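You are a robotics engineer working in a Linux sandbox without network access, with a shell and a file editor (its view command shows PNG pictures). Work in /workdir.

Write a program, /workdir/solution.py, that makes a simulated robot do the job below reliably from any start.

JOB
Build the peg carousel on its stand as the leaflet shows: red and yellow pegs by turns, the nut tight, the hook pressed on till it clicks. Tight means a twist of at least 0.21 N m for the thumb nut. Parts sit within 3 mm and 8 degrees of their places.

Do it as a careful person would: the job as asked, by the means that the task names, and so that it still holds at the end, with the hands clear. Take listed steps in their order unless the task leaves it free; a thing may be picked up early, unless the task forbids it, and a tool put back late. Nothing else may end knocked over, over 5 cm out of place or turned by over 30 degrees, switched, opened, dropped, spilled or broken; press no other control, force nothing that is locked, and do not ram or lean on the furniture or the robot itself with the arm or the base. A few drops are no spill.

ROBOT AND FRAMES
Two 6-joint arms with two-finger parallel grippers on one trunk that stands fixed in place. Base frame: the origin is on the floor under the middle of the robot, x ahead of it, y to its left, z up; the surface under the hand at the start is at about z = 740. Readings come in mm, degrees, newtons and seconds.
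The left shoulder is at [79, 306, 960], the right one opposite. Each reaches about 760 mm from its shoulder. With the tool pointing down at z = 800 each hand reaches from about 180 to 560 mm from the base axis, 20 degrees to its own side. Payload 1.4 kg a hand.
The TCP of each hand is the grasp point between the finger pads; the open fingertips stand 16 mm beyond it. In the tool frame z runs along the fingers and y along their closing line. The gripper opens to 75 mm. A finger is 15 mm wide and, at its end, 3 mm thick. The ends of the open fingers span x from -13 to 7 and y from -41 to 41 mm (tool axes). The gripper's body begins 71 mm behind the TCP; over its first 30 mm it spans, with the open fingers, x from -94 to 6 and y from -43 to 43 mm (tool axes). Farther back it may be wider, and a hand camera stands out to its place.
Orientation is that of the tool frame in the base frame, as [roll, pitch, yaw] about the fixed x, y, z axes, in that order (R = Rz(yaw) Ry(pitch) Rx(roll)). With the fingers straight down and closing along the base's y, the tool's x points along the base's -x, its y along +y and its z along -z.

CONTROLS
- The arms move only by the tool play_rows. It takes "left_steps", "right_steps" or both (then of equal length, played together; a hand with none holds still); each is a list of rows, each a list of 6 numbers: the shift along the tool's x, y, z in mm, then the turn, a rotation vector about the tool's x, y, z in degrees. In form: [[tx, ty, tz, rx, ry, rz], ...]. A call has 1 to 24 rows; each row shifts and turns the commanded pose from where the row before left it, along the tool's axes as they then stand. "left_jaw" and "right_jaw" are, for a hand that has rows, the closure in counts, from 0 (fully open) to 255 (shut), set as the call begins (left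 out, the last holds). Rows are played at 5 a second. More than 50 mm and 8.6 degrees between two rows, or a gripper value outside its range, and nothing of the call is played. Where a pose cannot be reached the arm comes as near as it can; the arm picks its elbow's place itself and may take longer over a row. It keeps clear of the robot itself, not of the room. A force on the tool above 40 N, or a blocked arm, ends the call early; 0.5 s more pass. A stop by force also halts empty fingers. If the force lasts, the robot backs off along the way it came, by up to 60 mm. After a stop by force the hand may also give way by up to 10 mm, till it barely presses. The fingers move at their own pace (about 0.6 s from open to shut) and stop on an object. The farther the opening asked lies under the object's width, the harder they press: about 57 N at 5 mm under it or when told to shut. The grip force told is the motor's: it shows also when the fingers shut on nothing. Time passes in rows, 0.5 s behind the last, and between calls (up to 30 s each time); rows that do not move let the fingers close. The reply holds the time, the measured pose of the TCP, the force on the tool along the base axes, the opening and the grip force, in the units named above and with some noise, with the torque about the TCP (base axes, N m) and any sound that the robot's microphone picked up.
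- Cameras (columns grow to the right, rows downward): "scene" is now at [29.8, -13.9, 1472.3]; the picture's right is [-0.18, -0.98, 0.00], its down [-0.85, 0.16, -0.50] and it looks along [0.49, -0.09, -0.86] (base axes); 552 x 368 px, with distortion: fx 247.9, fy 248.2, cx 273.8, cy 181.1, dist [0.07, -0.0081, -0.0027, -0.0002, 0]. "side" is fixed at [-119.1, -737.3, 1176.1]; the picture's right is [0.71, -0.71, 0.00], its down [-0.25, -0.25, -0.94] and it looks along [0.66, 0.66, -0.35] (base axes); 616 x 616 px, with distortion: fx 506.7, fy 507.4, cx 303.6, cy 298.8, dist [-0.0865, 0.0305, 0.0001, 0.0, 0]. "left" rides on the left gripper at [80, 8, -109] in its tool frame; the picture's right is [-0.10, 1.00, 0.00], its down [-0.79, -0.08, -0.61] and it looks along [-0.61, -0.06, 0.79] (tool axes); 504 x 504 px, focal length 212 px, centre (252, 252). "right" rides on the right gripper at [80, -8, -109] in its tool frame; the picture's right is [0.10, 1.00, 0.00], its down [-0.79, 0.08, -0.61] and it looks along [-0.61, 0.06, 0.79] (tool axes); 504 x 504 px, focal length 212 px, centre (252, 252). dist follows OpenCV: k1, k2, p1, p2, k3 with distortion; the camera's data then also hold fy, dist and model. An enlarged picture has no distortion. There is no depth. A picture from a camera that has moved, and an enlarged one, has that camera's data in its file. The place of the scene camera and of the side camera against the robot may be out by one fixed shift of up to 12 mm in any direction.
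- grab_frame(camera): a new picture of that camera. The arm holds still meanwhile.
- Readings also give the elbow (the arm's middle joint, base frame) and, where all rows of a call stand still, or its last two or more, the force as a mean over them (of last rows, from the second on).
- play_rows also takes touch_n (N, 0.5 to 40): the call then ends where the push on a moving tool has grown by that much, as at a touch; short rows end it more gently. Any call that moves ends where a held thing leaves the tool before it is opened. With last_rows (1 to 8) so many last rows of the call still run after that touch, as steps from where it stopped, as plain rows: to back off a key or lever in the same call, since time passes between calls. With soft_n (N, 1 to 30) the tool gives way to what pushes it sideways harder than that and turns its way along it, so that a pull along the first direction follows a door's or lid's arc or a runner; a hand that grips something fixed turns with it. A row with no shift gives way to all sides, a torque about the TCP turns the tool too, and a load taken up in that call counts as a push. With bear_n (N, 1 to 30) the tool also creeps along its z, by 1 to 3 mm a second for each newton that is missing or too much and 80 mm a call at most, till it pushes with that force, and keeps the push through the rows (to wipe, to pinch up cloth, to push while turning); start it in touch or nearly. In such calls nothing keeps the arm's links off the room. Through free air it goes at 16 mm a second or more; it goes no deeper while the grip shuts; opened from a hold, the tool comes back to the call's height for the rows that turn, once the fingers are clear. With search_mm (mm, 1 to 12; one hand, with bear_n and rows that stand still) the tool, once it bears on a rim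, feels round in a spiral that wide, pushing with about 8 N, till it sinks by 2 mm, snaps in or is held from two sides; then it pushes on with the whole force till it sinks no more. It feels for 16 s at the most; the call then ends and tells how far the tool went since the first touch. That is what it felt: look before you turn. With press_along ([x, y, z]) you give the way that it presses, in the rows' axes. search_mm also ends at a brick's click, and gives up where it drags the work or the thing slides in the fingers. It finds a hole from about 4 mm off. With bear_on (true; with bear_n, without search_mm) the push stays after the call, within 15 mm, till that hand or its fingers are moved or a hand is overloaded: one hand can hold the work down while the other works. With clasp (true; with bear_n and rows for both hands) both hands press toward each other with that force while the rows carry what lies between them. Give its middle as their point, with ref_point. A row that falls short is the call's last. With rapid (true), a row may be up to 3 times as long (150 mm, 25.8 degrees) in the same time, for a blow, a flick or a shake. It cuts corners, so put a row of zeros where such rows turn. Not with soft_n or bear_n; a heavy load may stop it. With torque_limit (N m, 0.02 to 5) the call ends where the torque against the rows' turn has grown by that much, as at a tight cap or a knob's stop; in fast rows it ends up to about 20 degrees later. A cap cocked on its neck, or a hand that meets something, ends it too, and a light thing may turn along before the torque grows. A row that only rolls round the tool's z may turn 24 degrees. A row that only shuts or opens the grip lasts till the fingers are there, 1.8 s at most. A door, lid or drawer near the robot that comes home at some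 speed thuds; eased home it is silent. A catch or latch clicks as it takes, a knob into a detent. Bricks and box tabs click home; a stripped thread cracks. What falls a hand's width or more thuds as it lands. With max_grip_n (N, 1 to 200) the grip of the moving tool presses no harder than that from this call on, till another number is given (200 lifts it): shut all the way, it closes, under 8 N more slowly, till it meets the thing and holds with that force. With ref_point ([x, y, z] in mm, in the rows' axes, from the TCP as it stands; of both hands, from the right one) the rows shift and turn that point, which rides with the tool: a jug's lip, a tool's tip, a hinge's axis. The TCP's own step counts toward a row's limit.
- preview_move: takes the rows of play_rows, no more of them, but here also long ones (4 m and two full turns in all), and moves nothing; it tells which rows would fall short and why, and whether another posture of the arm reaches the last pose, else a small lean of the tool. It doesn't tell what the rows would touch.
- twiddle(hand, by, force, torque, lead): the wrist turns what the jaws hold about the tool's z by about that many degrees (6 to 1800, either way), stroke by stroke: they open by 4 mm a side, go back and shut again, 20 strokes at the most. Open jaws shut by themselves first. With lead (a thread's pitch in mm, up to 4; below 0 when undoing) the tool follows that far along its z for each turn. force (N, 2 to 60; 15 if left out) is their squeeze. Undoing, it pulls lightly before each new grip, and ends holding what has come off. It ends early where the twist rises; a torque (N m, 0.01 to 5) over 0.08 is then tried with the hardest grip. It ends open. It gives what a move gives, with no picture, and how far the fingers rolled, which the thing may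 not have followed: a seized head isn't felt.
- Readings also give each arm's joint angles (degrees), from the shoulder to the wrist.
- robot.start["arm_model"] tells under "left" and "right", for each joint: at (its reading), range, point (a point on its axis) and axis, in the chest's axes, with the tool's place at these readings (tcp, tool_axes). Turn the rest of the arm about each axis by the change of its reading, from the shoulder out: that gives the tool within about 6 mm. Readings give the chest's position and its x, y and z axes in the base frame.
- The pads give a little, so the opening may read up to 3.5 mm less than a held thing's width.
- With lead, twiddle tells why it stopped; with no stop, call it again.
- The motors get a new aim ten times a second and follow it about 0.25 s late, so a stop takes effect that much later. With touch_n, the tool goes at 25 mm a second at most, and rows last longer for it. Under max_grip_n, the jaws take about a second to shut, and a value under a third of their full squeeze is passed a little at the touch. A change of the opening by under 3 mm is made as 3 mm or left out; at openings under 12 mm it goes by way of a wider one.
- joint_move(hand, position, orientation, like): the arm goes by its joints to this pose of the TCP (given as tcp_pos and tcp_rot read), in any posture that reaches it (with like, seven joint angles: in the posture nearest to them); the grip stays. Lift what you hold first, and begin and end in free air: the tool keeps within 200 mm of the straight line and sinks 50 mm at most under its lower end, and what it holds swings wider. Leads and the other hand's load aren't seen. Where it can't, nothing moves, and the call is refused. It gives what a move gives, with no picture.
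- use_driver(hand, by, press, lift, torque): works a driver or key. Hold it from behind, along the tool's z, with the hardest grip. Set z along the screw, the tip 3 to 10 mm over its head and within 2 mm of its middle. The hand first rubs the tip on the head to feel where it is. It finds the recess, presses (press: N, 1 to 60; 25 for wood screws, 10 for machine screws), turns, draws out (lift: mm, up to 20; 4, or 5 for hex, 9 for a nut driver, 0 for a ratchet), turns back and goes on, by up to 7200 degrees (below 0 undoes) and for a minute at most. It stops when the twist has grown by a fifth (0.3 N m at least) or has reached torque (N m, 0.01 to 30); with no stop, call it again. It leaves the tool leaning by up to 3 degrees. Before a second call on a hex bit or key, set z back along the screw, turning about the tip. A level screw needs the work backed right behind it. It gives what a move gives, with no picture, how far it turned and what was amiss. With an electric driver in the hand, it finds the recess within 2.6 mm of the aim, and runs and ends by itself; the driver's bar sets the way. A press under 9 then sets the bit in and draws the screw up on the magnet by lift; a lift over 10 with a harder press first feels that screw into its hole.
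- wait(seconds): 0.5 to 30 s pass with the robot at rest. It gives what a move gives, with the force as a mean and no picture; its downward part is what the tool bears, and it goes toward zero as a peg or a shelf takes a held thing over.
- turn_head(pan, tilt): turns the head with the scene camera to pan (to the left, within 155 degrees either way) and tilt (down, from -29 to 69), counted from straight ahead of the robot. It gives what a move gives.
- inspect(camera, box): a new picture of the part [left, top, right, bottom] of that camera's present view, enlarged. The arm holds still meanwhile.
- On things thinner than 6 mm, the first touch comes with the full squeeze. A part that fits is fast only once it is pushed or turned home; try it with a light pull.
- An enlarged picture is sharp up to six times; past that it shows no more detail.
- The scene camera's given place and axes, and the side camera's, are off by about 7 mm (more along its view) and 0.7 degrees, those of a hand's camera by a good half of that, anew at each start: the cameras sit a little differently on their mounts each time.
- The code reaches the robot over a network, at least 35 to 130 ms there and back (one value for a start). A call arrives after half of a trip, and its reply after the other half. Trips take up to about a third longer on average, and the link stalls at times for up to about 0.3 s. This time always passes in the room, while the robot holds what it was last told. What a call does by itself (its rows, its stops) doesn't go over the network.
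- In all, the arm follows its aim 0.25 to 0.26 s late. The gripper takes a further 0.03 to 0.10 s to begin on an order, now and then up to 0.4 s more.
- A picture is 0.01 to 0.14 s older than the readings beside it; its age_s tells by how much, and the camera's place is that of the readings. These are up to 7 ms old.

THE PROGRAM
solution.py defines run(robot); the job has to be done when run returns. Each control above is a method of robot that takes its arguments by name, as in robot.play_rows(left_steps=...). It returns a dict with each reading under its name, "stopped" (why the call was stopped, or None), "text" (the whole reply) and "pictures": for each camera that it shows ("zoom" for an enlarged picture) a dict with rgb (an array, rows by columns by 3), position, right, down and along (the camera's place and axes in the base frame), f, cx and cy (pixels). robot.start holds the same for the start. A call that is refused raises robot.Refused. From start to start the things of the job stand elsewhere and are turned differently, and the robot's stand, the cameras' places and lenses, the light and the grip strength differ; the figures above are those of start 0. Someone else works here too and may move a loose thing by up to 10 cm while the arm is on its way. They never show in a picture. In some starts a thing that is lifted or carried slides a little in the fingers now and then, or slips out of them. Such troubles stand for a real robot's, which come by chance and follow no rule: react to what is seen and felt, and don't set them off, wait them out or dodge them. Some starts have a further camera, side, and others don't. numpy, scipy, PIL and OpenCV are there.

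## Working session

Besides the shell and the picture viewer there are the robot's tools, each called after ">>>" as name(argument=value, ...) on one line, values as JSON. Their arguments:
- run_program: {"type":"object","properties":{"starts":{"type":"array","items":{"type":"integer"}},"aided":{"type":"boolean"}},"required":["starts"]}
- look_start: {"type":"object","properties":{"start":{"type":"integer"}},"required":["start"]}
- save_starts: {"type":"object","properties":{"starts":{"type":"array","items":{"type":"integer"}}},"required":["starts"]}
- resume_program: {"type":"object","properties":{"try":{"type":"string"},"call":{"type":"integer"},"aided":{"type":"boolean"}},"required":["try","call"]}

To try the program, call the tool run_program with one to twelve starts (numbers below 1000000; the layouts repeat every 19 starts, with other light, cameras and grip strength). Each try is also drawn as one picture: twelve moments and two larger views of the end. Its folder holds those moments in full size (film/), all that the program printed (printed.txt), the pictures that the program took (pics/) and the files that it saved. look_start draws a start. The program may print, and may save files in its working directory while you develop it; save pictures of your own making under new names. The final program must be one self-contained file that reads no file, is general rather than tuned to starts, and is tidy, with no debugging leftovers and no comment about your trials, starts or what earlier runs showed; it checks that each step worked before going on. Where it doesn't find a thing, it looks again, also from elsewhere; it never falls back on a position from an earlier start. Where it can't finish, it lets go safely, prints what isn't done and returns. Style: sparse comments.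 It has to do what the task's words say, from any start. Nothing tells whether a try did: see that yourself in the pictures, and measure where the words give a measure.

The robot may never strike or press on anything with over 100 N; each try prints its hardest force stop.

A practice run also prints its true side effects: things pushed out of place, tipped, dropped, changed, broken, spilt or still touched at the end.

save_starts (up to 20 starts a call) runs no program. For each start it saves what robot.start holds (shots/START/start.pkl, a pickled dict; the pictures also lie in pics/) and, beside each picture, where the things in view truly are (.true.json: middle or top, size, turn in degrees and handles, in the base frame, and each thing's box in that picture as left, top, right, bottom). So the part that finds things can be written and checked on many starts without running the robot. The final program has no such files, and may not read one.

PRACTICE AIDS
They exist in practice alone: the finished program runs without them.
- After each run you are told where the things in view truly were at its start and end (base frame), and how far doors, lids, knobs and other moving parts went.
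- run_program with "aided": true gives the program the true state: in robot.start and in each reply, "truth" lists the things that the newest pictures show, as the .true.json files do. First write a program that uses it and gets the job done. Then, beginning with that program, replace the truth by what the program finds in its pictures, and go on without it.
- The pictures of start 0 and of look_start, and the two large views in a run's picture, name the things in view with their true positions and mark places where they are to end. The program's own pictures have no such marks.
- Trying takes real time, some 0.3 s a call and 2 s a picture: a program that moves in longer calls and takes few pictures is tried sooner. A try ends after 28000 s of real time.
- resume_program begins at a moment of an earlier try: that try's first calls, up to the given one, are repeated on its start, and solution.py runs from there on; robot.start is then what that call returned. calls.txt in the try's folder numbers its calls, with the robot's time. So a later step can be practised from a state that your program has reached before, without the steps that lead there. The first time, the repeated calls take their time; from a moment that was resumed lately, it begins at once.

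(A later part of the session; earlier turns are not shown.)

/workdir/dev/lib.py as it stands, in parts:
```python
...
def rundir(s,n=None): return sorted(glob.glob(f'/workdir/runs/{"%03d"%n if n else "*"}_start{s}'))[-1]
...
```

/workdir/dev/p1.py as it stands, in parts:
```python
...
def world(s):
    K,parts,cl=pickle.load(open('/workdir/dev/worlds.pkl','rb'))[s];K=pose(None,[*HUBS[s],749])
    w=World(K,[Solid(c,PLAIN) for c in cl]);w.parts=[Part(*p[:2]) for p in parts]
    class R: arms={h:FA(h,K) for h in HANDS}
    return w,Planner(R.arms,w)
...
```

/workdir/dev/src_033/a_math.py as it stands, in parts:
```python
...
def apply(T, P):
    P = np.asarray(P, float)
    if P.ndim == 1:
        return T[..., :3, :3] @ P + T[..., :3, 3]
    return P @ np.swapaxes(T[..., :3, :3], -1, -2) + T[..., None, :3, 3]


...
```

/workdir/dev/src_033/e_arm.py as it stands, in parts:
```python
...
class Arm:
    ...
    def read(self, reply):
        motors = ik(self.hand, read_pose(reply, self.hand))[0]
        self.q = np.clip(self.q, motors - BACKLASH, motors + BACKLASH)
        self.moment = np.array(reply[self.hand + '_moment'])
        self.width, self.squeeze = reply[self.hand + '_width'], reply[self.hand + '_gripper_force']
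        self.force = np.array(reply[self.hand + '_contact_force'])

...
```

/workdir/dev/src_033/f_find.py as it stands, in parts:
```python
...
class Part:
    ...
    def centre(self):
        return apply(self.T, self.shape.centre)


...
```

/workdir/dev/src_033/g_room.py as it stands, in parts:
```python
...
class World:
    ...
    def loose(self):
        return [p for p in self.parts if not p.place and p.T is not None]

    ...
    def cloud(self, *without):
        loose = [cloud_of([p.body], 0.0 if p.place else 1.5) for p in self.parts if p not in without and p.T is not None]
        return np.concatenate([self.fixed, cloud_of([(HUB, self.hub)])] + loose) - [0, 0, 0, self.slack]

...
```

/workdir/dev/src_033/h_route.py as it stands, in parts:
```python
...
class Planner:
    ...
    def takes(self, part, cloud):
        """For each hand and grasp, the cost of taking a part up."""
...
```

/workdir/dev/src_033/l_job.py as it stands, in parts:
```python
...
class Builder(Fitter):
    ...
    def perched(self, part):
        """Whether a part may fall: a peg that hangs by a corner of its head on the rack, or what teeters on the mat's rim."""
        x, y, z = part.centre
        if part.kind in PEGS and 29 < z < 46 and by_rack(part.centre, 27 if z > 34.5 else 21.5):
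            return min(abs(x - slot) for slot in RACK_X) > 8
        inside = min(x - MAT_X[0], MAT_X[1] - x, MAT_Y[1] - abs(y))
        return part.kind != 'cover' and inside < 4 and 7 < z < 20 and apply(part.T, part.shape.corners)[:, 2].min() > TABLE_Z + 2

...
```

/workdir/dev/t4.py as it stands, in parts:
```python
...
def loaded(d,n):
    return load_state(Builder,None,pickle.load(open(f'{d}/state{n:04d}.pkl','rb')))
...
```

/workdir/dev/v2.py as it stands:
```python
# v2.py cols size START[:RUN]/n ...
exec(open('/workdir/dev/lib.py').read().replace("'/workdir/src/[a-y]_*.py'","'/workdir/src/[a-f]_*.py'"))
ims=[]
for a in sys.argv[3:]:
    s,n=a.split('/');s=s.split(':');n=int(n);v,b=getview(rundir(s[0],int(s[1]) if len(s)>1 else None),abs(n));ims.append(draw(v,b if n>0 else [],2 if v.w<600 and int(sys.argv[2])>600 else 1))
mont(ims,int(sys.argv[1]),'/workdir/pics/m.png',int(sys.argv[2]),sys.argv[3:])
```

```bash
cd /workdir; cat src/f_find.py
```

```text
# ---------------------------------------------------------------- finding things in pictures

ORIGIN, STILL = np.zeros(3), np.eye(4)
TABLE_HEIGHT, WORK_X, WORK_Y = 740.0, (-245.0, 300.0), (-530.0, 530.0)
COLOURS = {'arm': WHITE, 'red': RED, 'yellow': YELLOW, 'cover': TEAL, 'nut': BLACK, 'hook': TEAL}
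COUNTS = {'cover': 1, 'hook': 1, 'red': 3, 'yellow': 3, 'nut': 1, 'arm': 6}


def resting(kind, R):
    """The pose in which a part turned by R has its middle over the origin and touches z = 0."""
    shape = SHAPES[kind]
    return pose(R, [*-(R @ shape.centre)[:2], -(shape.corners @ R[2]).min()])


def rest_poses(kind):
    """The ways in which a part lies on a flat top, each with the turn after which it looks the same."""
    upright, upturned = np.eye(3), rot(EX, 180)
    peg = [(upright, 180), (rot(EY, 96), 360), (rot(EX, 97), 360), (upturned, 180)]
    arm = [(rot(EY, slope) @ rot(EX, roll), 360) for roll, slope in ((0, 5.3), (90, -2.9), (-90, -2.9), (180, 0))]
    ways = {'arm': arm,
            'red': peg, 'yellow': peg, 'cover': [(upright, 1), (upturned, 1)], 'nut': [(upright, 1), (rot(EX, 90), 180)],
            'hook': [(upright, 360), (rot(EY, 96), 360), (rot(EY, -96), 360)]}[kind]
    return [(resting(kind, R), period) for R, period in ways]


RESTS = {kind: rest_poses(kind) for kind in SHAPES}
# A peg may also hang askew on the rack, by a corner of its head.
DANGLES = [pose(rot(EY, lean) @ rot(EZ, np.arange(0.0, 180, 10)), EZ * RACK_TOP) for lean in (-13, -6, 6, 13)]


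def by_rack(point, reach):
    return min(abs(point[0] - x) for x in RACK_X) < reach and RACK_Y[0] + 15 - reach < point[1] < RACK_Y[1] - 15 + reach


def white_balance(view):
    mat = view.mat_colours()
    if len(mat) > 12:
        grey = np.median(mat, 0)
        view.balance(grey.mean() / grey)
    return view.gains


def blobs(mask, least):
    count, labels, stats, _ = cv2.connectedComponentsWithStats(mask.astype(np.uint8))
    return [(labels == n, stats[n]) for n in np.argsort(-stats[:, 4]) if n and stats[n, 4] >= least]


def disc(radius):
    return cv2.getStructuringElement(cv2.MORPH_ELLIPSE, (2 * int(radius) + 1,) * 2)


def find_kit(picture):
    """The kit's pose in the base frame from a wide picture."""
    camera, top = camera_pose(picture), TABLE_HEIGHT - TABLE_Z
    view = View(picture, camera)
    grey = view.image[(view.image.min(2) > 60) & (view.image.max(2) < 240)].mean(0)
    view.balance((grey.mean() / grey) ** 0.6)
    places = []
    teal = cv2.morphologyEx(cv2.morphologyEx(view.share(TEAL), cv2.MORPH_CLOSE, disc(2)), cv2.MORPH_OPEN, disc(view.f / 55))
    for mask, _ in blobs(teal > 0.4, 60):
        P = view.on_plane(np.argwhere(mask)[:, ::-1], top + HUB_TOP - 4)
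        if np.hypot(*P.mean(0)[:2]) < 1000:
            places.append((np.abs(P.std(0)[:2] - 23).sum(), P.mean(0)))
    for yaw in sorted(range(-176, 180, 8), key=abs):
        for _, place in sorted(places, key=lambda p: p[0])[:4]:
            view = View(picture, inv(pose(rot(EZ, yaw), [*place[:2], top])) @ camera)
            white_balance(view)
            centre = inv(view.T)[:3, 3]
            _, support, count = fit_camera(view, [(STAND, STILL), (HUB, STILL)], [], centre,
                                           [(view.T, spread(8, [0.7, 0.7, 6]))], [8, 5, 3, 2])
            if support > 0.5 and count > 150:
                kit = camera @ inv(view.T)
                return pose(rot(EZ, np.degrees(np.arctan2(kit[1, 0], kit[0, 0]))), kit[:3, 3])
    raise Trouble('the stand is not seen')


def mosaic(wide, tiles, f=1000.0):
    """Enlarged pictures joined into one, with the exposure of the wide picture."""
    spans = [(np.array([[0, 0], t['rgb'].shape[1::-1]]) - [t['cx'], t['cy']]) / t['f'] * f for t in tiles]
    low = np.min(spans, (0, 1))
    size = tuple(int(v) for v in np.max(spans, (0, 1)) - low)

    def laid(picture, image):
        s = f / picture['f']
        shift = (0.5 - np.array([picture['cx'], picture['cy']])) * s - low - 0.5
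        return cv2.warpAffine(image, np.c_[np.eye(2) * s, shift], size).astype(np.float32)

    rough = laid(wide, wide['rgb'])
    total, weight = rough * 1e-4, np.full(rough.shape[:2], 1e-4, np.float32)
    for tile in tiles:
        rows, columns = (np.minimum(np.arange(n), np.arange(n)[::-1]) for n in tile['rgb'].shape[:2])
        share = laid(tile, ramp(np.minimum.outer(rows, columns), 1, 26).astype(np.float32))
        image = laid(tile, tile['rgb'])
        a, b = rough[::3, ::3][share[::3, ::3] > 0.5], image[::3, ::3][share[::3, ::3] > 0.5]
        plain = (b.max(1) < 235) & (a.min(1) > 30)
        total += image * np.median(a[plain] / np.maximum(b[plain], 1), 0) * share[..., None]
        weight += share
    return dict(wide, rgb=total / weight[..., None], f=f, cx=-low[0], cy=-low[1])


def outline_on_table(view, mask):
    return view.on_plane(cv2.convexHull(cv2.findNonZero(mask.astype(np.uint8)))[:, 0], TABLE_Z)


def area_mask(view, x, y, z):
    return silhouette(view, Shape([Solid(block(x, y, z), PLAIN)], step=100), STILL) > 0


def find_clutter(view):
    """The leaflet and other large things on the table as rough solids."""
    px = view.f / np.linalg.norm(view.T[:3, 3])
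    table = area_mask(view, (MAT_X[0] - 14, 450), (-590, 590), (TABLE_Z, TABLE_Z + 1))
    table &= ~area_mask(view, MAT_X, MAT_Y, (TABLE_Z, 0))
    plain = np.median(view.image[table], 0)
    tint = np.linalg.norm(unit(view.image) - unit(plain), axis=2)
    card = (view.share(WHITE) > 0.5) & area_mask(view, (MAT_X[1] + 5, 450), (-590, 590), (TABLE_Z, TABLE_Z + 1))
    card &= view.maps['hsv'][1] < max(0.65 * np.median(view.maps['hsv'][1][table]), 0.06)
    card = cv2.morphologyEx(card.astype(np.uint8), cv2.MORPH_CLOSE, disc(3 * px))
    for contour in cv2.findContours(card, cv2.RETR_EXTERNAL, cv2.CHAIN_APPROX_SIMPLE)[0]:
        cv2.drawContours(card, [contour], -1, 1, -1)
    solids, covered = [], np.zeros_like(card)
    for mask, _ in blobs(cv2.morphologyEx(card, cv2.MORPH_OPEN, np.ones((int(28 * px),) * 2, np.uint8)), 5000 * px * px):
        P = outline_on_table(view, mask)
        sides = np.roll(P, -1, 0) - P
        n = np.argmax(np.linalg.norm(sides, axis=1) * ((P + sides / 2)[:, 0] < P[:, 0].mean()))
        along = unit(sides[n])
        back = np.cross(along, EZ) * np.sign(along[1])
        reach = (P[np.abs((P - P[n]) @ back) < 25] - P[n]) @ along
        solids.append(Solid([P[n] + along * a + back * b + EZ * z for a in (reach.min() - 4, reach.max() + 4)
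                             for b, z in ((-5, 0), (150, 0), (150, 270), (55, 270))], PLAIN))
        cv2.fillConvexPoly(covered, cv2.convexHull(cv2.findNonZero(mask.astype(np.uint8))), 1)
    other = ((tint > 0.13) & (view.share(TEAL) < 0.1) & table & (covered == 0)).astype(np.uint8)
    other = cv2.morphologyEx(cv2.morphologyEx(other, cv2.MORPH_CLOSE, disc(3 * px)), cv2.MORPH_OPEN, disc(16 * px))
    for mask, _ in blobs(other, 3000 * px * px):
        P = outline_on_table(view, mask)
        solids.append(Solid(np.r_[P, P.mean(0) + 0.85 * (P - P.mean(0)) + 110 * EZ], PLAIN))
    return solids


def out_of_bounds(view, clutter):
    """The pixels that show neither the work area nor what lies in it."""
    uv = np.mgrid[:view.w:3, :view.h:3].T
    P = np.array([view.on_plane(uv.reshape(-1, 2), z) for z in (TABLE_Z, 40)])
    away = ((P[..., :2] < [WORK_X[0], WORK_Y[0]]) | (P[..., :2] > [WORK_X[1], WORK_Y[1]])).any(2).all(0)
    away |= view.blocked(apply(inv(view.T), P[0])) | np.any([s.hides(P[0], view.T[:3, 3], 2.0) for s in clutter], 0)
    return cv2.resize(away.reshape(uv.shape[:2]).astype(np.uint8), (view.w, view.h)) > 0


class Part:
    """A part: its pose (None while it is held), other poses that it may have, and its place on the carousel."""

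    def __init__(self, kind, T):
        self.kind, self.shape, self.T, self.lay = kind, SHAPES[kind], T, T
        self.place, self.fast, self.moves, self.passed = None, False, 0, False
        self.rivals, self.spots = [], np.zeros((0, 4, 4))

    @property
    def body(self):
        return self.shape, self.T

    @property
    def centre(self):
        return apply(self.T, self.shape.centre)


def evidence(view, colour, ignored):
    """Per pixel: 1 for this colour, -1 for background, near 0 for what may hide a part."""
    share = view.share(colour)
    hiding = np.max([view.share(c) for c in (WOOD, TEAL, RED, YELLOW, WHITE) if c != colour], 0)
    return np.where(ignored, -0.15, share - (1 - share) * (1 - 0.85 * hiding)).astype(np.float32)


def window(view, centre, radius):
    """Corner and size of the part of the view that shows a ball, and the pixels to a millimetre there."""
    C = apply(inv(view.T), centre)
    px = view.f / max(C[2], 30)
    half = radius * px * np.linalg.norm(C) / max(C[2], 30)
    low = np.clip(view.project(C) - half, 0, [view.w - 2, view.h - 2]).astype(int)
    high = np.clip(view.project(C) + half, low + 2, [view.w, view.h]).astype(int)
    return low, high - low, px


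def covered(view, weight, shape, T):
    """The sum and the mean of the evidence under a part's outline."""
    low, size, _ = window(view, apply(T, shape.centre), shape.radius + 2)
    mask = silhouette(view, shape, T, low, tuple(size[::-1])) > 0
    values = weight[low[1]:low[1] + size[1], low[0]:low[0] + size[0]][mask]
    return values.sum(), values.mean() if len(values) else -1.0


def guesses(view, kind, weight, pixel, rise=0.0, slopes=(-11, 0, 9)):
    """Poses that rest near a pixel and whose outlines cover the most evidence, the best first."""
    level = rise + floor_height(view.on_plane(pixel, 3))
    shape, spot, found = SHAPES[kind], view.on_plane(pixel, level + 10), []
    low, size, px = window(view, spot, 2 * shape.radius + 15)
    scale = min(1.0, 0.6 / px)
    patch = cv2.resize(weight[low[1]:low[1] + size[1], low[0]:low[0] + size[0]], None, fx=scale, fy=scale,
                       interpolation=cv2.INTER_AREA)
    rests = RESTS[kind]
    if kind == 'arm':
        rests = [(resting(kind, rot(EY, slope) @ T[:3, :3]), period) for T, period in rests for slope in slopes]
    step = 5 if kind == 'arm' else 10
    ways = [pose(rot(EZ, np.arange(0.0, period, step)), EZ * level) @ rest for rest, period in rests]
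    if kind in PEGS and by_rack(view.on_plane(pixel, 37), 45):
        ways += DANGLES
    for way, poses in enumerate(ways):
        height = apply(poses[0], shape.centre)[2]
        middle = view.on_plane(pixel, height)
        for yaw, T in zip(itertools.count(0, step), shifted(poses, middle * [1, 1, 0])):
            mask = silhouette(view, shape, T, low, patch.shape, scale)
            x, y, w, h = cv2.boundingRect(mask)
            if w:
                _, best, _, at = cv2.minMaxLoc(cv2.matchTemplate(patch, mask[y:y + h, x:x + w].astype(np.float32), cv2.TM_CCORR))
                moved = view.on_plane(view.pixel(middle) + (np.array(at) - [x, y]) / scale, height)
                found.append((best, way, yaw, shifted(T, moved - middle)))
    found.sort(key=lambda f: -f[0])
    kept = []
    for f in found:
        if f[0] > 0.6 * found[0][0] and all(f[1] != g[1] or abs(wrap(f[2] - g[2])) > 20 for g in kept):
            kept.append(f)
    return [f[3] for f in kept[:10]]


def clearance(P, supports, slack=0.0):
    """How high points are over what may bear them, with upright faces set back by some slack."""
    room = P[..., 2] - floor_height(P)
    for other, X in supports:
        Q = apply(inv(X), P)
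        for s in other.solids if ((Q > other.low - 3) & (Q < other.high + 3)).all(-1).any() else ():
            near = ((Q > s.low - 3) & (Q < s.high + 3)).all(-1)
            planes = s.planes[:, 3] + slack * (1 - np.abs(s.planes[:, :3] @ X[2, :3])) + 7 * other.halo
            room[near] = np.minimum(room[near], (Q[near] @ s.planes[:, :3].T + planes).max(1))
    return room


def to_rest(shape, T, ray, supports):
    """Slide a part along the line of sight until it lies on something. Returns the pose and whether it does."""
    steps = np.arange(-24, 25, 0.5)
    room = clearance(apply(T, shape.P[::3]) + steps[:, None, None] * ray, supports, 1.5 * (shape is SHAPES['arm'])).min(1)
    n = np.flatnonzero(room >= min(room.max() - 0.2, -0.4))[-1]
    return shifted(T, steps[n] * ray), n < len(steps) - 1


def balanced(shape, T, supports):
    """Whether a part's middle is over the points on which it lies."""
    P = apply(T, shape.P[::2])
    room = clearance(P, supports)
    feet = cv2.convexHull(P[room < min(room.min(), 3) + 3.5, :2].astype(np.float32)) if room.min() < 6 else None
    return feet is not None and cv2.pointPolygonTest(feet, tuple(P.mean(0)[:2]), True) > -4


def levelled(kind, T):
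    """The nearest pose in which a part could lie on a flat top."""
    up = max((rest[2, :3] for rest, _ in RESTS[kind]), key=lambda up: up @ T[2, :3])
    return turned(T, swing(T[:3, :3] @ up, EZ), apply(T, SHAPES[kind].centre))


def tab_shows(view, T, others):
    """Whether there is a step in the picture where an arm's back should be plain."""
    P = apply(T, np.array([[x, 0, 11.6] for x in np.arange(-4, 28, 0.5)]))
    C, eye = apply(inv(view.T), P), view.T[:3, 3]
    seen = view.inside(view.project(C)) & ~view.blocked(C) & (unit(eye - P) @ T[:3, 2] > 0.45)
    for other, X in others:
        seen &= ~other.hides(apply(inv(X), P), apply(inv(X), eye), 1.0)
    grey = sample(view.image, view.project(apply(inv(view.T), P + np.array([-2, 0, 2])[:, None, None] * T[:3, 1]))).mean((0, 2))
    return (np.abs(grey[3:] - grey[:-3]) * (seen[3:] & seen[:-3])).max() > 0.04 * np.median(grey)


def nearest_twin(kind, T, like):
    """Of the poses that look the same as T, the one nearest to another."""
    twins = {'arm': [0], 'hook': [0], 'red': [0, 180], 'yellow': [0, 180]}.get(kind, np.arange(360))
    twins = T @ pose(rot(EZ, np.array(twins, float)))
    return twins[np.einsum('nij,ij->n', twins[:, :3, :3], like[:3, :3]).argmax()]


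def judged(view, kind, weight, start, others, likely=1.0, settle=True):
    """Fit a lying part from a starting pose. Returns its worth, the mean evidence, the edge support and the pose."""
    shape = SHAPES[kind]
    reaches = np.clip(np.array([5, 3, 2]) * window(view, apply(start, shape.centre), 1)[2], 2.5, 24)
    T = fit_body([view], shape, start, [(start, spread([8, 8, 1], [3, 3, 10]))], reaches[:2], others)[0]
    if settle:
        T, borne = to_rest(shape, T, unit(apply(T, shape.centre) - view.T[:3, 3]), others)
        likely *= (0.8 if T[2, 2] < -0.5 else 1.0) * (1.0 if borne else 0.5)
    T, _, support = fit_body([view], shape, T, [(T, spread([8, 8, 2.5], 6))], reaches[1:], others)
    area, mean = covered(view, weight, shape, T)
    likely *= (1.0 if balanced(shape, T, others) else 0.88) * (0.62 if kind == 'arm' and tab_shows(view, T, others) else 1.0)
    return max(area, 0) * (0.5 + support[:2].sum()) * likely, mean, support[0], T


def same_pose(kind, T, X):
    return np.dot(gap(nearest_twin(kind, T, X), X), [1, 0.4]) < 7


def find_parts(view, kind, count, known, ignored, hints, duds):
    """Up to count more parts of a kind, besides the known bodies, outside the ignored pixels.

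    Hints are poses at which one was, duds those at which a closer look found none."""
    shape, colour, found = SHAPES[kind], COLOURS[kind], []
    px = view.f / np.linalg.norm(view.T[:3, 3])
    ignored = ignored.copy()

    def explain(other, T):
        ignored[cv2.dilate(silhouette(view, other, T), disc(1.5 * px + 0.5)) > 0] = True

    for other, T in known:
        if (other.colour == colour).any():
            explain(other, T)
    tried = np.zeros_like(ignored)
    for _ in range(count + 6):
        weight = evidence(view, colour, ignored)
        solid = cv2.morphologyEx(((weight > 0.7) & ~tried).astype(np.uint8), cv2.MORPH_OPEN, disc(1.5 * px))
        spots = blobs(solid, 25 * px * px)
        if not spots or len(found) >= count:
            break
        mask, others = spots[0][0], list(known) + [p.body for p in found]
        pixel = np.argwhere(mask).mean(0)[::-1]
        starts = guesses(view, kind, weight, pixel)
        if np.hypot(*view.on_plane(pixel, HUB_TOP + 15)[:2]) < 150:
            starts += guesses(view, kind, weight, pixel, HUB_TOP + 6)[:5]
        fits = [judged(view, kind, weight, T, others) for T in starts]
        fits += [judged(view, kind, weight, T, others, 1.15, False) for T in hints
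                 if np.linalg.norm(view.pixel(apply(T, shape.centre)) - pixel) < shape.radius * px]
        if kind == 'arm' and max((f[2] for f in fits), default=0) < 0.7:
            fits += [judged(view, kind, weight, T, others, 0.9) for T in guesses(view, kind, weight, pixel, 0, (-45, -28, 24, 42))]
        fits += [judged(view, kind, weight, levelled(kind, f[3]), others) for f in sorted(fits, key=lambda f: -f[0])[:2]]
        refuted = [sum(same_pose(kind, f[3], T) for T in duds) for f in fits]
        fits = sorted(((f[0] * 0.8 ** n, *f[1:]) for f, n in zip(fits, refuted) if n < 2), key=lambda f: -f[0])
        if fits and fits[0][1] > 0.25 and fits[0][2] > (0.65 if kind == 'nut' else 0.5):
            part = Part(kind, fits[0][3])
            part.seen = fits[0][1:3]  #DBG
            for worth, _, _, T in fits:
                if worth > 0.78 * fits[0][0] and not any(same_pose(kind, T, X) for X in [part.T] + part.rivals):
                    part.rivals.append(T)
            found.append(part)
            explain(*part.body)
        else:
            tried |= mask
    return found
```

```bash
cd /workdir; awk '$1>=916 && $1<=1188' runs/033_start76/out.txt | grep -E "plan|grip|poor|replan|sits|enter|TROUBLE" | cut -c1-170 | head -70
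```

```text
921 1420s sits ('hook', 0) 0.86 [-0.21  0.13  0.55  0.04  0.2   0.  ]  [v262] [v263]
935 1438s plan yellow [-127. -381.   32.]  right fit 0.5 cpu 0.3 
944 1457s grip width 20.2 of 21.0 [-1.39 -0.72 -0.8  -0.9   0.04 -0.01] 
947 1459s plan yellow held  right fit 0.3 cpu 0.0 
961 1480s enter ('yellow', 210) left 0.7 q2 86 [0.95 0.32] [-0.54 -0.39 -0.05] [ 1.21 -0.09 42.61] [ 1.33 -0.74 42.19 -0.13  0.08 -0.13] [-0.4  0.4  0.6] 
966 1487s sits ('yellow', 210) 0.99 [-0.71  0.7  -0.81  0.1   0.08 -0.05]  [v276] [v277]
966 1487s plan red [ -22. -371.   32.]  right fit 0.8 cpu 0.2 
980 1510s grip width 20.2 of 21.0 [-2.96  1.07 -1.43  0.16  0.6  -0.  ] 
983 1513s plan red held  right fit 0.5 cpu 0.0 
1001 1537s enter ('red', 150) left 0.2 q2 69 [0.83 0.56] [0.09 0.22 0.03] [-0.44 -0.36 43.08] [-0.54 -0.35 42.45 -0.23  0.49 -0.16] [-0.2 -0.3  1.9] 
1008 1546s sits ('red', 150) 0.97 [-1.08 -0.22 -0.27  0.01 -0.14 -0.12]  [v291] [v292]
1008 1546s plan yellow [-125. -301.   37.]  right fit 1.9 cpu 0.2 
1021 1570s grip width 16.1 of 17.0 [-0.88  1.31  0.23  0.2   0.19 -0.1 ] 
1024 1574s plan yellow held  right fit 0.8 cpu 0.0 
1040 1596s enter ('yellow', 90) left 0.9 q2 59 [0.84 0.54] [-0.47 -0.73 -0.37] [-0.12  0.32 45.32] [ 0.4   0.33 45.4   0.12 -0.47 -0.23] [1.2 0.2 1.5] 
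1047 1604s sits ('yellow', 90) 0.99 [ 0.52  1.66 -0.41  0.47  0.22 -0.62]  [v306] [v307]
1047 1604s plan yellow [-125. -220.   37.]  right fit 2.9 cpu 0.4 
1060 1628s grip width 16.3 of 17.0 [-0.11 -0.46 -0.47  0.17 -0.   -0.22] 
1063 1631s plan yellow held  right fit 1.4 cpu 0.0 
1081 1654s enter ('yellow', 330) left 0.7 q2 33 [0.98 0.2 ] [-0.65  0.13 -0.43] [ 2.6  -0.13 55.78] [ 2.76 -0.09 56.07  0.09 -0.81  0.08] [-0.1 -0.7  1.3] 
1089 1660s enter ('yellow', 330) left 0.6 q2 35 [0.98 0.2 ] [-0.54  0.   -0.49] [-0.09 -0.06 44.99] [ 0.2  -0.1  44.36  0.23  0.14 -0.14] [ 1.9 -0.3  0.3] 
1096 1668s sits ('yellow', 330) 0.90 [ 1.27 -0.21 -0.05  0.15  0.21  0.05]  [v325] [v326]
1096 1668s plan red [ -56. -210.   37.]  right fit 1.6 cpu 0.2 
1110 1692s grip width 16.1 of 17.0 [ 2.2   0.01  1.06 -0.25  0.03 -0.22] 
1113 1696s plan red held  right fit 0.8 cpu 0.0 
1136 1721s enter ('red', 270) left 2.0 q2 48 [0.99 0.14] [-1.76 -0.42 -0.04] [-0.88 -0.29 44.27] [-0.76 -0.39 44.51 -0.09 -0.01 -0.43] [2.  0.5 0.1] 
1141 1728s sits ('red', 270) 0.99 [ 0.48 -0.37 -0.31  0.    0.15 -0.98]  [v338] [v339]
1141 1728s plan red [ -55. -270.   38.]  right pass 6.8 cpu 1.1 
1157 1757s grip width 20.0 of 21.0 [ 1.17 -0.34  2.1   0.23 -0.5  -0.11] 
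1160 1761s plan red held  right pass 6.4 cpu 0.5 
1177 1791s grip width 16.5 of 17.0 [ 0.72 -0.14 -0.68 -0.19  0.19 -0.01] 
1182 1805s plan red held  left stop 8.3 cpu 0.4 
1188 1814s TROUBLE zero-size array to reduction operation minimum which has no identity Traceback (most recent call last):
```

```bash
cd /workdir; awk '$1>=330 && $1<=1130' runs/033_start109/out.txt | grep -E " plan|slid|replan|TROUBLE|grip |survey" | cut -c1-190 | sed 's/survey.*(.arm/survey ..arm/' | head -130
```

```text
335 600s plan arm [-129.   75.    7.]  right fit 0.3 cpu 2.2 
351 638s grip width 11.3 of 12.0 [ 1.57  0.24  1.75  0.04 -0.01  0.14] 
354 641s plan arm held  right fit 0.1 cpu 0.0 
372 663s plan arm [150. 228.   9.]  left take 6.6 cpu 0.0 
385 698s replan 19.4 88.7 inf [0. 0. 0.] 
385 698s plan arm [154. 230.  12.]  left take inf cpu 0.0 
385 698s slide arm 5.4 ('left', array([ 0.76, -0.2 , -0.62]), array([112.02,  -3.75,   6.71]), array([24.75, 24.75,  0.  ])) 
389 709s plan arm [172. 227.  -1.]  left take inf cpu 0.0 
389 709s slide arm 14.1 ('left', array([ 0.56, -0.56, -0.62]), array([124.34,  -6.02,  -8.1 ]), array([-7.65, 18.48,  0.  ])) 
399 747s slid [  8.61 -16.82   2.34  -0.35  -0.63  -0.09] [-0.2  0.2  0.2] 
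416 759s survey [('cover', [116.0, -287.0, 7.0], 0), ('hook', [68.0, -106.0, 8.0], 0), ('red', [-56.0, -113.0, 32.0], 0), ('red', [-25.0, -269.0, 32.0], 1), ('red', [-55.0, -321.0, 37.0], 0)
416 759s plan arm [169. 231.  -0.]  left take inf cpu 0.0 
416 759s slide arm inf None 
416 759s plan arm [169. 231.  -0.]  left take inf cpu 0.0 
416 759s slide arm 15.1 ('left', array([ 0.68, -0.39, -0.62]), array([121.08,  -5.26,  -9.85]), array([-7.65, 18.48,  0.  ])) 
428 813s slid [ 0.03 -3.83 -0.11 -0.21 -0.32 -0.46] [10.  -3.4 -3.2] 
445 825s survey [('cover', [116.0, -288.0, 7.0], 0), ('hook', [68.0, -106.0, 8.0], 0), ('red', [-56.0, -113.0, 32.0], 0), ('red', [-25.0, -269.0, 32.0], 1), ('red', [-55.0, -321.0, 37.0], 0)
445 825s plan arm [170. 246.  -0.]  left take inf cpu 0.0 
445 825s slide arm 12.5 ('left', array([ 0.65, -0.17, -0.74]), array([116.06,  -7.81,  -2.41]), array([  0., 110.,   0.])) 
460 872s slid [   0.14 -113.01   -2.17   -0.13   -0.32   -0.04] [-3.6  1.7  1.1] 
477 885s survey [('cover', [116.0, -288.0, 6.0], 0), ('hook', [68.0, -106.0, 8.0], 0), ('red', [-56.0, -113.0, 32.0], 0), ('red', [-25.0, -269.0, 32.0], 1), ('red', [-55.0, -321.0, 37.0], 0)
477 885s plan arm [170. 246.  -0.]  left take inf cpu 0.0 
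477 885s slide arm 13.4 ('left', array([ 0.67,  0.  , -0.74]), array([125.71,  -8.31,  -5.11]), array([  0., 110.,   0.])) 
490 935s slid [-0.39 -2.93 -1.49 -0.68  0.18 -0.44] [ 6.3 -0.7 -1.6] 
507 946s survey [('cover', [116.0, -288.0, 6.0], 0), ('hook', [68.0, -106.0, 8.0], 0), ('red', [-56.0, -113.0, 32.0], 0), ('red', [-25.0, -269.0, 31.0], 1), ('red', [-55.0, -321.0, 37.0], 0)
507 946s plan arm [178. 341.  -0.]  left take inf cpu 0.0 
507 946s slide arm 13.2 ('left', array([ 0.76, -0.2 , -0.62]), array([ 43.17,   0.89, -16.39]), array([-18.48,  -7.65,   0.  ])) 
520 994s slid [22.09 10.88  2.12  0.26 -0.96  0.2 ] [-0.1 -0.3 -0.1] 
537 1006s survey [('cover', [116.0, -288.0, 6.0], 0), ('hook', [68.0, -106.0, 8.0], 0), ('red', [-56.0, -113.0, 32.0], 0), ('red', [-25.0, -269.0, 31.0], 1), ('red', [-55.0, -321.0, 37.0], 0
537 1006s plan arm [170. 343.  -0.]  left take inf cpu 0.0 
537 1006s slide arm 12.8 ('left', array([ 0.79,  0.  , -0.62]), array([ 10.68,   1.29, -20.59]), array([-18.48,   7.65,   0.  ])) 
550 1048s slid [18.22 -7.11  2.46  0.05 -0.41 -0.12] [-3.4  0.3  0.9] 
567 1059s survey [('cover', [117.0, -288.0, 6.0], 0), ('hook', [68.0, -106.0, 8.0], 0), ('red', [-56.0, -113.0, 32.0], 0), ('red', [-25.0, -269.0, 31.0], 1), ('red', [-55.0, -321.0, 37.0], 0
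567 1059s plan arm [158. 344.   0.]  left take inf cpu 0.0 
567 1059s slide arm 15.1 ('left', array([ 0.67,  0.  , -0.74]), array([116.82,   7.18,   4.84]), array([-7.65, 18.48,  0.  ])) 
572 1086s plan arm [163. 344.  -1.]  left take inf cpu 0.0 
572 1086s slide arm 16.5 ('left', array([ 0.65, -0.17, -0.74]), array([118.13,  -6.7 ,  -3.29]), array([-13.39,  32.34,   0.  ])) 
580 1110s slid [ 0.47 -3.4   0.05 -0.15 -0.13 -0.56] [ 7.8 -2.3 -2.4] 
597 1122s survey [('cover', [117.0, -288.0, 6.0], 0), ('hook', [68.0, -106.0, 8.0], 0), ('red', [-56.0, -113.0, 31.0], 0), ('red', [-25.0, -269.0, 31.0], 1), ('red', [-55.0, -321.0, 37.0], 0
597 1122s plan arm [153. 366.  10.]  left take 13.5 cpu 0.0 
602 1143s replan 15.6 14.7 inf [-25.76 -10.67  47.41] 
602 1143s plan arm [162. 374.  -0.]  left take inf cpu 0.0 
602 1143s slide arm 11.8 ('left', array([ 0.67,  0.  , -0.74]), array([116.52,  -7.68,   3.19]), array([-7.65, 18.48,  0.  ])) 
614 1174s slid [ 1.33 -6.03 -0.84 -0.39 -0.21 -0.71] [ 9.4 -1.9 -1.8] 
631 1187s survey [('cover', [117.0, -288.0, 6.0], 0), ('hook', [68.0, -106.0, 8.0], 0), ('red', [-56.0, -113.0, 31.0], 0), ('red', [-25.0, -269.0, 31.0], 1), ('red', [-55.0, -321.0, 37.0], 0
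631 1187s plan arm [150. 382.   0.]  left take inf cpu 0.1 
631 1187s slide arm 12.4 ('left', array([ 0.58,  0.33, -0.74]), array([117.92,   5.  ,   8.05]), array([-7.65, 18.48,  0.  ])) 
639 1223s plan arm [157. 383.  -0.]  left take inf cpu 0.0 
639 1223s slide arm 7.8 ('left', array([ 0.79,  0.  , -0.62]), array([64.19,  7.26, 14.19]), array([ 24.75, -24.75,   0.  ])) 
648 1248s slid [ 2.38  1.2   2.98  0.06 -0.69 -0.06] [-7.1  1.   1.4] 
665 1259s survey [('cover', [117.0, -288.0, 5.0], 0), ('hook', [68.0, -106.0, 8.0], 0), ('red', [-56.0, -113.0, 31.0], 0), ('red', [-25.0, -269.0, 31.0], 1), ('red', [-55.0, -321.0, 37.0], 0
665 1259s plan arm [177. 376.  -0.]  left take inf cpu 0.0 
665 1259s slide arm 15.1 ('left', array([ 0.79,  0.  , -0.62]), array([ 48.32,   0.91, -16.22]), array([-18.48,  -7.65,   0.  ])) 
678 1316s slid [21.9   9.48  1.17 -0.17 -0.7   0.03] [-0.8 -0.3 -0.1] 
695 1327s survey [('cover', [117.0, -288.0, 5.0], 0), ('hook', [67.0, -106.0, 9.0], 0), ('red', [-56.0, -113.0, 31.0], 0), ('red', [-25.0, -270.0, 31.0], 1), ('red', [-55.0, -321.0, 37.0], 0
695 1327s plan arm [170. 376.  -0.]  left take inf cpu 0.0 
695 1327s slide arm 13.1 ('left', array([ 0.65,  0.17, -0.74]), array([114.23,  -5.14,   9.44]), array([ 0., 35.,  0.])) 
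712 1386s slid [ -1.47 -36.21  -1.03  -0.18   0.34  -0.17] [-3.3  0.5 -0.2] 
729 1397s survey [('cover', [117.0, -288.0, 5.0], 0), ('hook', [67.0, -106.0, 9.0], 0), ('red', [-55.0, -113.0, 31.0], 0), ('red', [-24.0, -270.0, 31.0], 1), ('red', [-55.0, -321.0, 37.0], 0
729 1397s plan arm [171. 377.  -0.]  left take inf cpu 0.0 
729 1397s slide arm 14.4 ('left', array([ 0.76, -0.2 , -0.62]), array([ 76.7 ,   0.53, -15.46]), array([-20.,   0.,   0.])) 
739 1450s slid [ 3.76  0.71  3.25 -0.16 -0.92 -0.03] [ 5.6  0.  -1.1] 
756 1462s survey [('cover', [117.0, -288.0, 5.0], 0), ('hook', [67.0, -106.0, 9.0], 0), ('red', [-55.0, -113.0, 31.0], 0), ('red', [-24.0, -270.0, 31.0], 1), ('red', [-55.0, -321.0, 37.0], 0
756 1462s plan arm [155. 377.   2.]  left take inf cpu 0.0 
756 1462s slide arm 12.2 ('left', array([ 0.68, -0.39, -0.62]), array([120.5 ,  -4.27,   3.94]), array([ 0., 35.,  0.])) 
761 1486s plan arm [157. 378.  -0.]  left take inf cpu 0.0 
761 1486s slide arm 14.1 ('left', array([ 0.65,  0.17, -0.74]), array([117.62,  -5.15,  -4.26]), array([-7.65, 18.48,  0.  ])) 
774 1516s slid [  4.24 -13.01  -0.5   -0.35  -0.24  -0.53] [ 0.8  0.  -1. ] 
791 1528s survey [('cover', [117.0, -288.0, 5.0], 0), ('hook', [67.0, -106.0, 9.0], 0), ('red', [-55.0, -113.0, 31.0], 0), ('red', [-24.0, -270.0, 31.0], 1), ('red', [-55.0, -321.0, 37.0], 0
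791 1528s plan arm [146. 374.  10.]  left take 10.5 cpu 0.1 
796 1549s replan 9.8 11.9 inf [-23.17 -23.17  22.94] 
796 1549s plan arm [157. 384.  -0.]  left take inf cpu 0.0 
796 1549s slide arm inf None 
796 1549s plan arm [157. 384.  -0.]  left take inf cpu 0.0 
796 1549s slide arm inf None 
796 1549s plan arm [157. 384.  -0.]  left take inf cpu 0.0 
796 1549s slide arm inf None 
796 1549s plan arm [157. 384.  -0.]  left take 14.2 cpu 0.1 
817 1590s TROUBLE the fingers do not get round a arm  
832 1600s survey [('cover', [117.0, -288.0, 5.0], 0), ('hook', [67.0, -106.0, 9.0], 0), ('red', [-55.0, -113.0, 31.0], 0), ('red', [-24.0, -270.0, 31.0], 1), ('red', [-55.0, -321.0, 37.0], 0
832 1600s plan arm [153. 373.   9.]  left take 11.8 cpu 0.0 
837 1619s replan 16.1 12.9 inf [ -9.7  -23.42  43.1 ] 
837 1619s plan arm [162. 380.  -1.]  left take inf cpu 0.0 
837 1619s slide arm 13.7 ('left', array([ 0.56,  0.56, -0.62]), array([ 38.71,   0.11, -14.48]), array([-14.14,  14.14,   0.  ])) 
849 1652s slid [ 3.59 -1.57  4.16 -0.27 -1.12  0.16] [ 8.2 -1.2 -2.6] 
866 1663s survey [('cover', [117.0, -288.0, 5.0], 0), ('hook', [67.0, -106.0, 9.0], 0), ('red', [-55.0, -113.0, 31.0], 0), ('red', [-24.0, -270.0, 30.0], 1), ('red', [-55.0, -321.0, 37.0], 0
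866 1663s plan arm [146. 372.  10.]  left take 7.6 cpu 0.0 
871 1683s replan 15.9 13.7 inf [-32.79 -13.58  60.34] 
871 1683s plan arm [156. 382.   0.]  left take inf cpu 0.0 
871 1683s slide arm 13.0 ('left', array([ 0.67,  0.  , -0.74]), array([116.24,  -8.92,  -5.13]), array([ 0., 55.,  0.])) 
883 1714s slid [-0.1  -4.08 -1.04 -0.37  0.02 -0.43] [ 8.7 -1.7 -3.3] 
900 1726s survey [('cover', [117.0, -288.0, 5.0], 0), ('hook', [67.0, -106.0, 9.0], 0), ('red', [-55.0, -113.0, 31.0], 0), ('red', [-24.0, -270.0, 30.0], 1), ('red', [-55.0, -321.0, 37.0], 0
900 1726s plan arm [156. 437.   0.]  left take inf cpu 0.1 
900 1726s slide arm inf None 
900 1726s plan arm [156. 437.   0.]  left take inf cpu 0.1 
900 1726s slide arm inf None 
900 1726s plan arm [156. 437.   0.]  left take inf cpu 0.1 
900 1726s slide arm 12.6 ('left', array([ 0.56,  0.56, -0.62]), array([68.67, -1.48, 16.8 ]), array([ 13.39, -32.34,   0.  ])) 
908 1776s plan arm [151. 430.  -1.]  left take inf cpu 0.1 
908 1776s slide arm inf None 
908 1776s plan arm [151. 430.  -1.]  left take inf cpu 0.1 
908 1776s slide arm inf None 
908 1776s plan arm [151. 430.  -1.]  left take inf cpu 0.1 
908 1776s slide arm inf None 
908 1776s plan arm [151. 430.  -1.]  left take inf cpu 0.1 
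908 1776s slide arm inf None 
913 1808s TROUBLE a arm is out of reach  
927 1818s survey [('cover', [117.0, -288.0, 5.0], 0), ('hook', [67.0, -106.0, 9.0], 0), ('red', [-55.0, -113.0, 31.0], 0), ('red', [-24.0, -270.0, 30.0], 1), ('red', [-54.0, -321.0, 37.0], 0
927 1818s plan arm [150. 430.  -1.]  left take inf cpu 0.1 
927 1818s slide arm inf None 
927 1818s plan arm [150. 430.  -1.]  left take inf cpu 0.1 
927 1818s slide arm inf None 
927 1818s plan arm [150. 430.  -1.]  left take inf cpu 0.1 
927 1818s slide arm inf None 
927 1818s plan arm [150. 430.  -1.]  left take inf cpu 0.1 
927 1818s slide arm 8.4 ('left', array([ 0.79,  0.  , -0.62]), array([69.86, -2.13, 15.47]), array([ 21.05, -50.81,   0.  ])) 
937 1874s slid [-0.29  2.92  0.76  0.52 -0.26  0.74] [-5.9  0.5  2.3] 
954 1885s survey [('cover', [117.0, -288.0, 5.0], 0), ('hook', [67.0, -106.0, 9.0], 0), ('red', [-55.0, -113.0, 31.0], 0), ('red', [-24.0, -270.0, 30.0], 1), ('red', [-54.0, -321.0, 37.0], 0
954 1885s plan arm [174. 371.  -0.]  left take inf cpu 0.0 
954 1885s slide arm 15.3 ('left', array([ 0.79,  0.  , -0.62]), array([ 41.48,   0.88, -16.26]), array([-20.,   0.,   0.])) 
959 1926s plan arm [159. 422.   0.]  left take 16.0 cpu 0.1 
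963 1937s replan 7.0 2.5 inf [-23.51 -56.77  43.01] 
963 1937s plan arm [163. 426.  -6.]  left take inf cpu 0.1 
963 1937s slide arm 11.7 ('left', array([ 0.79,  0.  , -0.62]), array([118.52,   2.37,  -0.75]), array([-7.65, 18.48,  0.  ])) 
971 1971s slid [ 2.75 -5.86  0.08 -0.23 -0.02 -0.59] [ 7.3 -1.9 -3.6] 
988 1983s survey [('cover', [118.0, -288.0, 5.0], 0), ('hook', [67.0, -106.0, 9.0], 0), ('red', [-55.0, -113.0, 31.0], 0), ('red', [-24.0, -270.0, 30.0], 1), ('red', [-54.0, -321.0, 37.0], 0
988 1983s plan arm [150. 448.  -1.]  left take inf cpu 0.1 
988 1983s slide arm 9.1 ('left', array([ 0.79,  0.  , -0.62]), array([117.55,  -3.96, -14.61]), array([-101.63,   42.1 ,    0.  ])) 
1001 2039s slid [-1.26 -0.16 -1.41 -0.09  0.49  0.29] [ 3.6 -0.3 -3.3] 
1018 2050s survey [('cover', [118.0, -288.0, 5.0], 0), ('hook', [67.0, -106.0, 9.0], 0), ('red', [-55.0, -113.0, 31.0], 0), ('red', [-24.0, -270.0, 30.0], 1), ('red', [-54.0, -321.0, 37.0], 
```

```bash
cd /workdir; for s in 109 90; do echo == $s; awk '$1<=420' runs/033_start$s/out.txt | grep -E " plan|slid|replan|TROUBLE|grip |examine" | cut -c1-150 | head -44; grep -m1 survey runs/033_start$s/out.txt | grep -o "('arm'.*" ; done
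```

```text
== 109
39 78s plan yellow [-184. -272.    9.] aside right stop 3.3 cpu 0.7 
44 86s examine yellow mean 0.98 sup 1.00 0 [-2.82  0.1   0.94  1.03 -7.02  3.88]  [v011]
51 95s grip width 20.4 of 21.0 [ 0.4  -0.41  0.6  -0.37  0.35 -0.18] 
54 97s plan yellow held aside right stop 3.2 cpu 0.5 
60 109s plan arm [149. 223.   9.]  left take inf cpu 0.0 
60 109s plan arm [149. 223.   9.]  left take 7.3 cpu 0.0 
67 128s examine arm mean 0.85 sup 0.66 38 [ 1.72  4.84  0.22 -5.48  7.76 -6.  ]  [v017]
67 128s replan 9.0 11.2 0.35 [ 0.  0. 30.] 
67 128s plan arm [-135.  266.   15.]  left stop 3.8 cpu 3.6 
67 128s plan arm [  6. 126.   7.]  left fit 3.4 cpu 1.2 
71 152s examine arm mean 0.07 sup 0.31 30 [ -0.64 -11.11  -0.43   0.77   0.06  -0.59]  [v019]
74 159s examine arm mean 0.85 sup 0.90 0 [ 0.26  0.26 -0.09 -0.1   0.52  0.15]  [v021]
84 174s grip width 11.0 of 12.0 [ 0.05  0.45 -0.16 -0.02  0.14  0.07] 
87 176s plan arm held  left fit 2.1 cpu 0.3 
117 210s plan arm [-135.  266.   15.]  left stop 3.8 cpu 4.5 
117 210s plan arm [-63. 312.  14.]  left stop 4.1 cpu 3.8 
117 210s plan arm [  2. 266.  15.]  left stop 4.2 cpu 3.3 
117 210s plan arm [ 48. 266.  15.]  left take 5.2 cpu 0.5 
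117 210s plan arm [150. 228.   9.]  left take 6.7 cpu 0.0 
124 244s examine arm mean 0.96 sup 0.92 0 [-2.5  -0.31 -0.91  0.28  2.46  0.31]  [v037]
129 251s grip width 11.3 of 12.0 [-0.6  -0.31 -0.36  0.24  0.11  0.09] 
132 253s plan arm held  left stop 3.6 cpu 0.5 
139 268s plan arm [-153.   26.    7.]  right fit 1.6 cpu 0.9 
147 297s examine arm mean 0.75 sup 0.84 0 [-2.05  1.   -0.39 -1.29  0.47  0.  ]  [v043]
163 314s grip width 11.2 of 12.0 [-0.24  0.04  0.43 -0.47 -0.03 -0.34] 
166 316s plan arm held  right fit 1.1 cpu 0.0 
191 349s plan arm [-63. 312.  14.]  left fit 2.2 cpu 1.1 
198 372s examine arm mean 0.81 sup 0.90 0 [ 1.63  1.6  -2.91  1.55 -1.85  1.71]  [v059]
205 382s grip width 11.2 of 12.0 [ 1.04 -0.73 -3.29 -0.18 -0.72  0.09] 
208 385s plan arm held  left fit 1.6 cpu 0.0 
238 422s plan arm [  2. 266.  15.]  left stop 3.5 cpu 2.3 
238 422s plan arm [ 48. 266.  15.]  left take 5.2 cpu 0.4 
238 422s plan arm [150. 228.   9.]  left take 6.6 cpu 0.0 
244 441s examine arm mean 0.68 sup 0.85 0 [ 0.82  1.51 -0.54 -0.65  0.37 -0.74]  [v073]
253 451s grip width 11.2 of 12.0 [ 1.41  0.18 -0.77 -0.2   0.34  0.03] 
256 453s plan arm held  left stop 2.7 cpu 0.4 
262 464s plan arm [-144.   -7.    7.]  right fit 1.1 cpu 1.2 
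270 494s examine arm mean 0.68 sup 0.77 36 [-2.44  1.38 -1.24  1.13 -1.24  0.05]  [v079]
278 509s grip width 11.2 of 12.0 [ 2.28  1.96  1.51  0.09 -1.51  0.04] 
281 511s plan arm held  right fit 0.7 cpu 0.0 
311 556s plan arm [ 48. 266.  15.]  left take 5.2 cpu 0.3 
311 556s plan arm [150. 228.   9.]  left take 6.7 cpu 0.0 
318 576s examine arm mean 0.91 sup 0.87 0 [ 0.08  0.1  -0.11 -0.38  0.49 -0.62]  [v097]
326 586s grip width 14.6 of 16.2 [-0.49 -0.33  0.09  0.53  0.09  0.51] 
('arm', [-135.0, 266.0, 15.0], 0), ('arm', [-63.0, 312.0, 14.0], 2), ('arm', [2.0, 266.0, 15.0], 1), ('arm', [48.0, 266.0, 15.0], 2), ('arm', [149.0, 223.0, 9.0], 7), ('arm', [6.0, 126.0, 7.0], 0)]  [v001]
== 90
33 78s plan yellow [-184. -272.    9.] aside right stop 3.2 cpu 0.6 
37 85s examine yellow mean 0.98 sup 0.99 0 [-2.53 -0.08  0.66  0.02 -7.66  4.11]  [v011]
43 93s grip width 20.4 of 21.0 [ 1.15  0.07  0.56 -0.53  0.32 -0.38] 
46 96s plan yellow held aside right stop 3.1 cpu 0.5 
52 107s plan arm [150. 224.   9.]  left take inf cpu 0.0 
52 107s plan arm [150. 224.   9.]  left take inf cpu 0.0 
52 107s plan arm [150. 224.   9.]  left take 6.4 cpu 0.0 
59 125s examine arm mean 0.78 sup 0.81 34 [  2.24   6.01  -0.57 -20.66 -62.93   4.22]  [v017]
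59 125s replan 15.7 66.4 inf [0. 0. 0.] 
59 125s plan arm [-135.  267.   15.]  left stop 3.8 cpu 3.9 
59 125s plan arm [  6. 126.   7.]  left fit 3.4 cpu 1.3 
63 150s examine arm mean 0.25 sup 0.78 0 [-0.91  0.76  0.05 -0.06 -0.12  0.81]  [v019]
72 166s grip width 11.0 of 12.0 [-0.72 -0.32 -0.06  0.31 -0.02  0.4 ] 
75 169s plan arm held  left fit 2.7 cpu 0.5 
96 198s plan arm [-135.  267.   15.]  left stop 3.8 cpu 4.0 
96 198s plan arm [-61. 313.  11.]  left stop 4.1 cpu 2.5 
96 198s plan arm [  2. 266.  15.]  left stop 4.2 cpu 3.1 
96 198s plan arm [ 48. 267.  15.]  left take 5.2 cpu 0.5 
96 198s plan arm [152. 230.   8.]  left take inf cpu 0.0 
103 230s examine arm mean 0.92 sup 0.93 0 [-2.85 -0.71 -0.72  1.06  4.08  0.24]  [v033]
108 236s grip width 11.3 of 12.0 [ 1.82  0.93 -1.2   1.13  0.24  0.32] 
111 238s plan arm held  left stop 3.6 cpu 0.6 
118 254s plan arm [-153.   26.    7.]  right fit 1.6 cpu 0.8 
126 282s examine arm mean 0.71 sup 0.83 0 [-2.46  1.05 -0.19 -1.03  1.1  -0.83]  [v039]
133 292s grip width 11.3 of 12.0 [ 0.95  1.3   1.43 -0.08  0.65 -0.52] 
136 294s plan arm held  right fit 1.1 cpu 0.0 
158 324s plan arm [-61. 313.  11.]  left fit 2.2 cpu 0.8 
165 347s examine arm mean 0.80 sup 0.91 0 [-2.97 -0.48 -0.32 -0.79 -2.   -0.36]  [v053]
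172 357s grip width 11.3 of 12.0 [-1.05 -1.7  -3.5   0.17 -1.37  0.32] 
175 360s plan arm held  left fit 1.6 cpu 0.0 
207 401s plan arm [  2. 266.  15.]  left stop 3.5 cpu 2.3 
213 418s examine arm mean 0.70 sup 0.79 0 [-1.26  1.12 -0.74 -1.42 -0.62 -1.32]  [v071]
222 428s grip width 11.3 of 12.0 [-0.13  0.47 -1.75 -0.54 -0.23 -0.07] 
225 431s plan arm held  left stop 2.8 cpu 0.5 
231 441s plan arm [-144.   -7.    7.]  right fit 1.1 cpu 1.2 
239 471s examine arm mean 0.50 sup 0.75 0 [-1.39  1.62 -0.81  0.97 -1.24  0.26]  [v077]
247 487s grip width 11.3 of 12.0 [ 0.43  1.46  1.1  -0.29 -1.51 -0.45] 
250 490s plan arm held  right fit 0.8 cpu 0.0 
296 554s plan arm [ 48. 267.  15.]  left take 5.1 cpu 0.3 
296 554s plan arm [152. 230.   8.]  left take inf cpu 0.0 
304 577s examine arm mean 0.86 sup 0.84 0 [-0.39 -1.07 -0.26 -0.47  3.48 -1.45]  [v101]
314 590s grip width 14.6 of 16.2 [-1.79 -0.36 -0.77  1.35  1.24  0.49] 
317 593s plan arm held  left pass 4.0 cpu 0.9 
333 622s grip width 11.5 of 12.0 [-0.12  0.2   1.09 -0.01  0.24 -0.02] 
('arm', [-135.0, 267.0, 15.0], 1), ('arm', [-61.0, 313.0, 11.0], 1), ('arm', [2.0, 266.0, 15.0], 2), ('arm', [48.0, 267.0, 15.0], 3), ('arm', [150.0, 224.0, 9.0], 3), ('arm', [6.0, 126.0, 7.0], 0)]  [v001]
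```

```bash
cd /workdir; python dev/v2.py 2 560 109:33/17 90:33/17 2>&1 | tail -1; cat > dev/q19.py <<'EOF'
exec(open('/workdir/dev/t4.py').read().split("if __name__")[0])
for st in sys.argv[3:]:
    w=loaded(rundir(sys.argv[1],int(sys.argv[2])),int(st))
    for p in w.world.loose():
        if p.kind=='arm' and p.centre[0]>130:
            print(st,p.kind,p.centre.round(1),'perched',w.perched(p),'low %.1f'%apply(p.T,p.shape.corners)[:,2].min(),p.moves,p.T[:3,:3].round(2).tolist())
            for slack in range(4):
                w.world.slack=slack
                t=w.planner.takes(p,w.world.cloud(p))
                print('    slack',slack,'%.2f'%t.min(),np.isfinite(t).sum(1))
EOF
export OMP_NUM_THREADS=1; python dev/q19.py 109 33 60 67; python dev/q19.py 90 33 52 59
```

```text
60 arm [148.7 223.3   8.9] perched True low -0.8 0 [[-0.28, -0.04, -0.96], [-0.96, 0.07, 0.28], [0.05, 1.0, -0.06]]
    slack 0 inf [0 0]
    slack 1 3.80 [3 0]
    slack 2 2.91 [17  0]
    slack 3 2.58 [34  0]
67 arm [150.4 228.1   9.1] perched False low -7.6 0 [[-0.36, 0.1, -0.93], [-0.91, 0.16, 0.37], [0.18, 0.98, 0.04]]
    slack 0 3.17 [4 0]
    slack 1 2.67 [7 0]
    slack 2 2.46 [14  0]
    slack 3 2.37 [42  0]
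52 arm [149.6 223.9   8.8] perched True low -1.5 0 [[-0.28, -0.09, -0.96], [-0.96, 0.08, 0.27], [0.05, 0.99, -0.11]]
    slack 0 inf [0 0]
    slack 1 inf [0 0]
    slack 2 2.94 [18  0]
    slack 3 2.61 [35  0]
59 arm [151.8 229.9   8.2] perched False low -9.0 0 [[-0.29, -0.9, -0.31], [-0.95, 0.3, 0.01], [0.09, 0.3, -0.95]]
    slack 0 inf [0 0]
    slack 1 inf [0 0]
    slack 2 4.99 [3 0]
    slack 3 3.22 [12  0]
```

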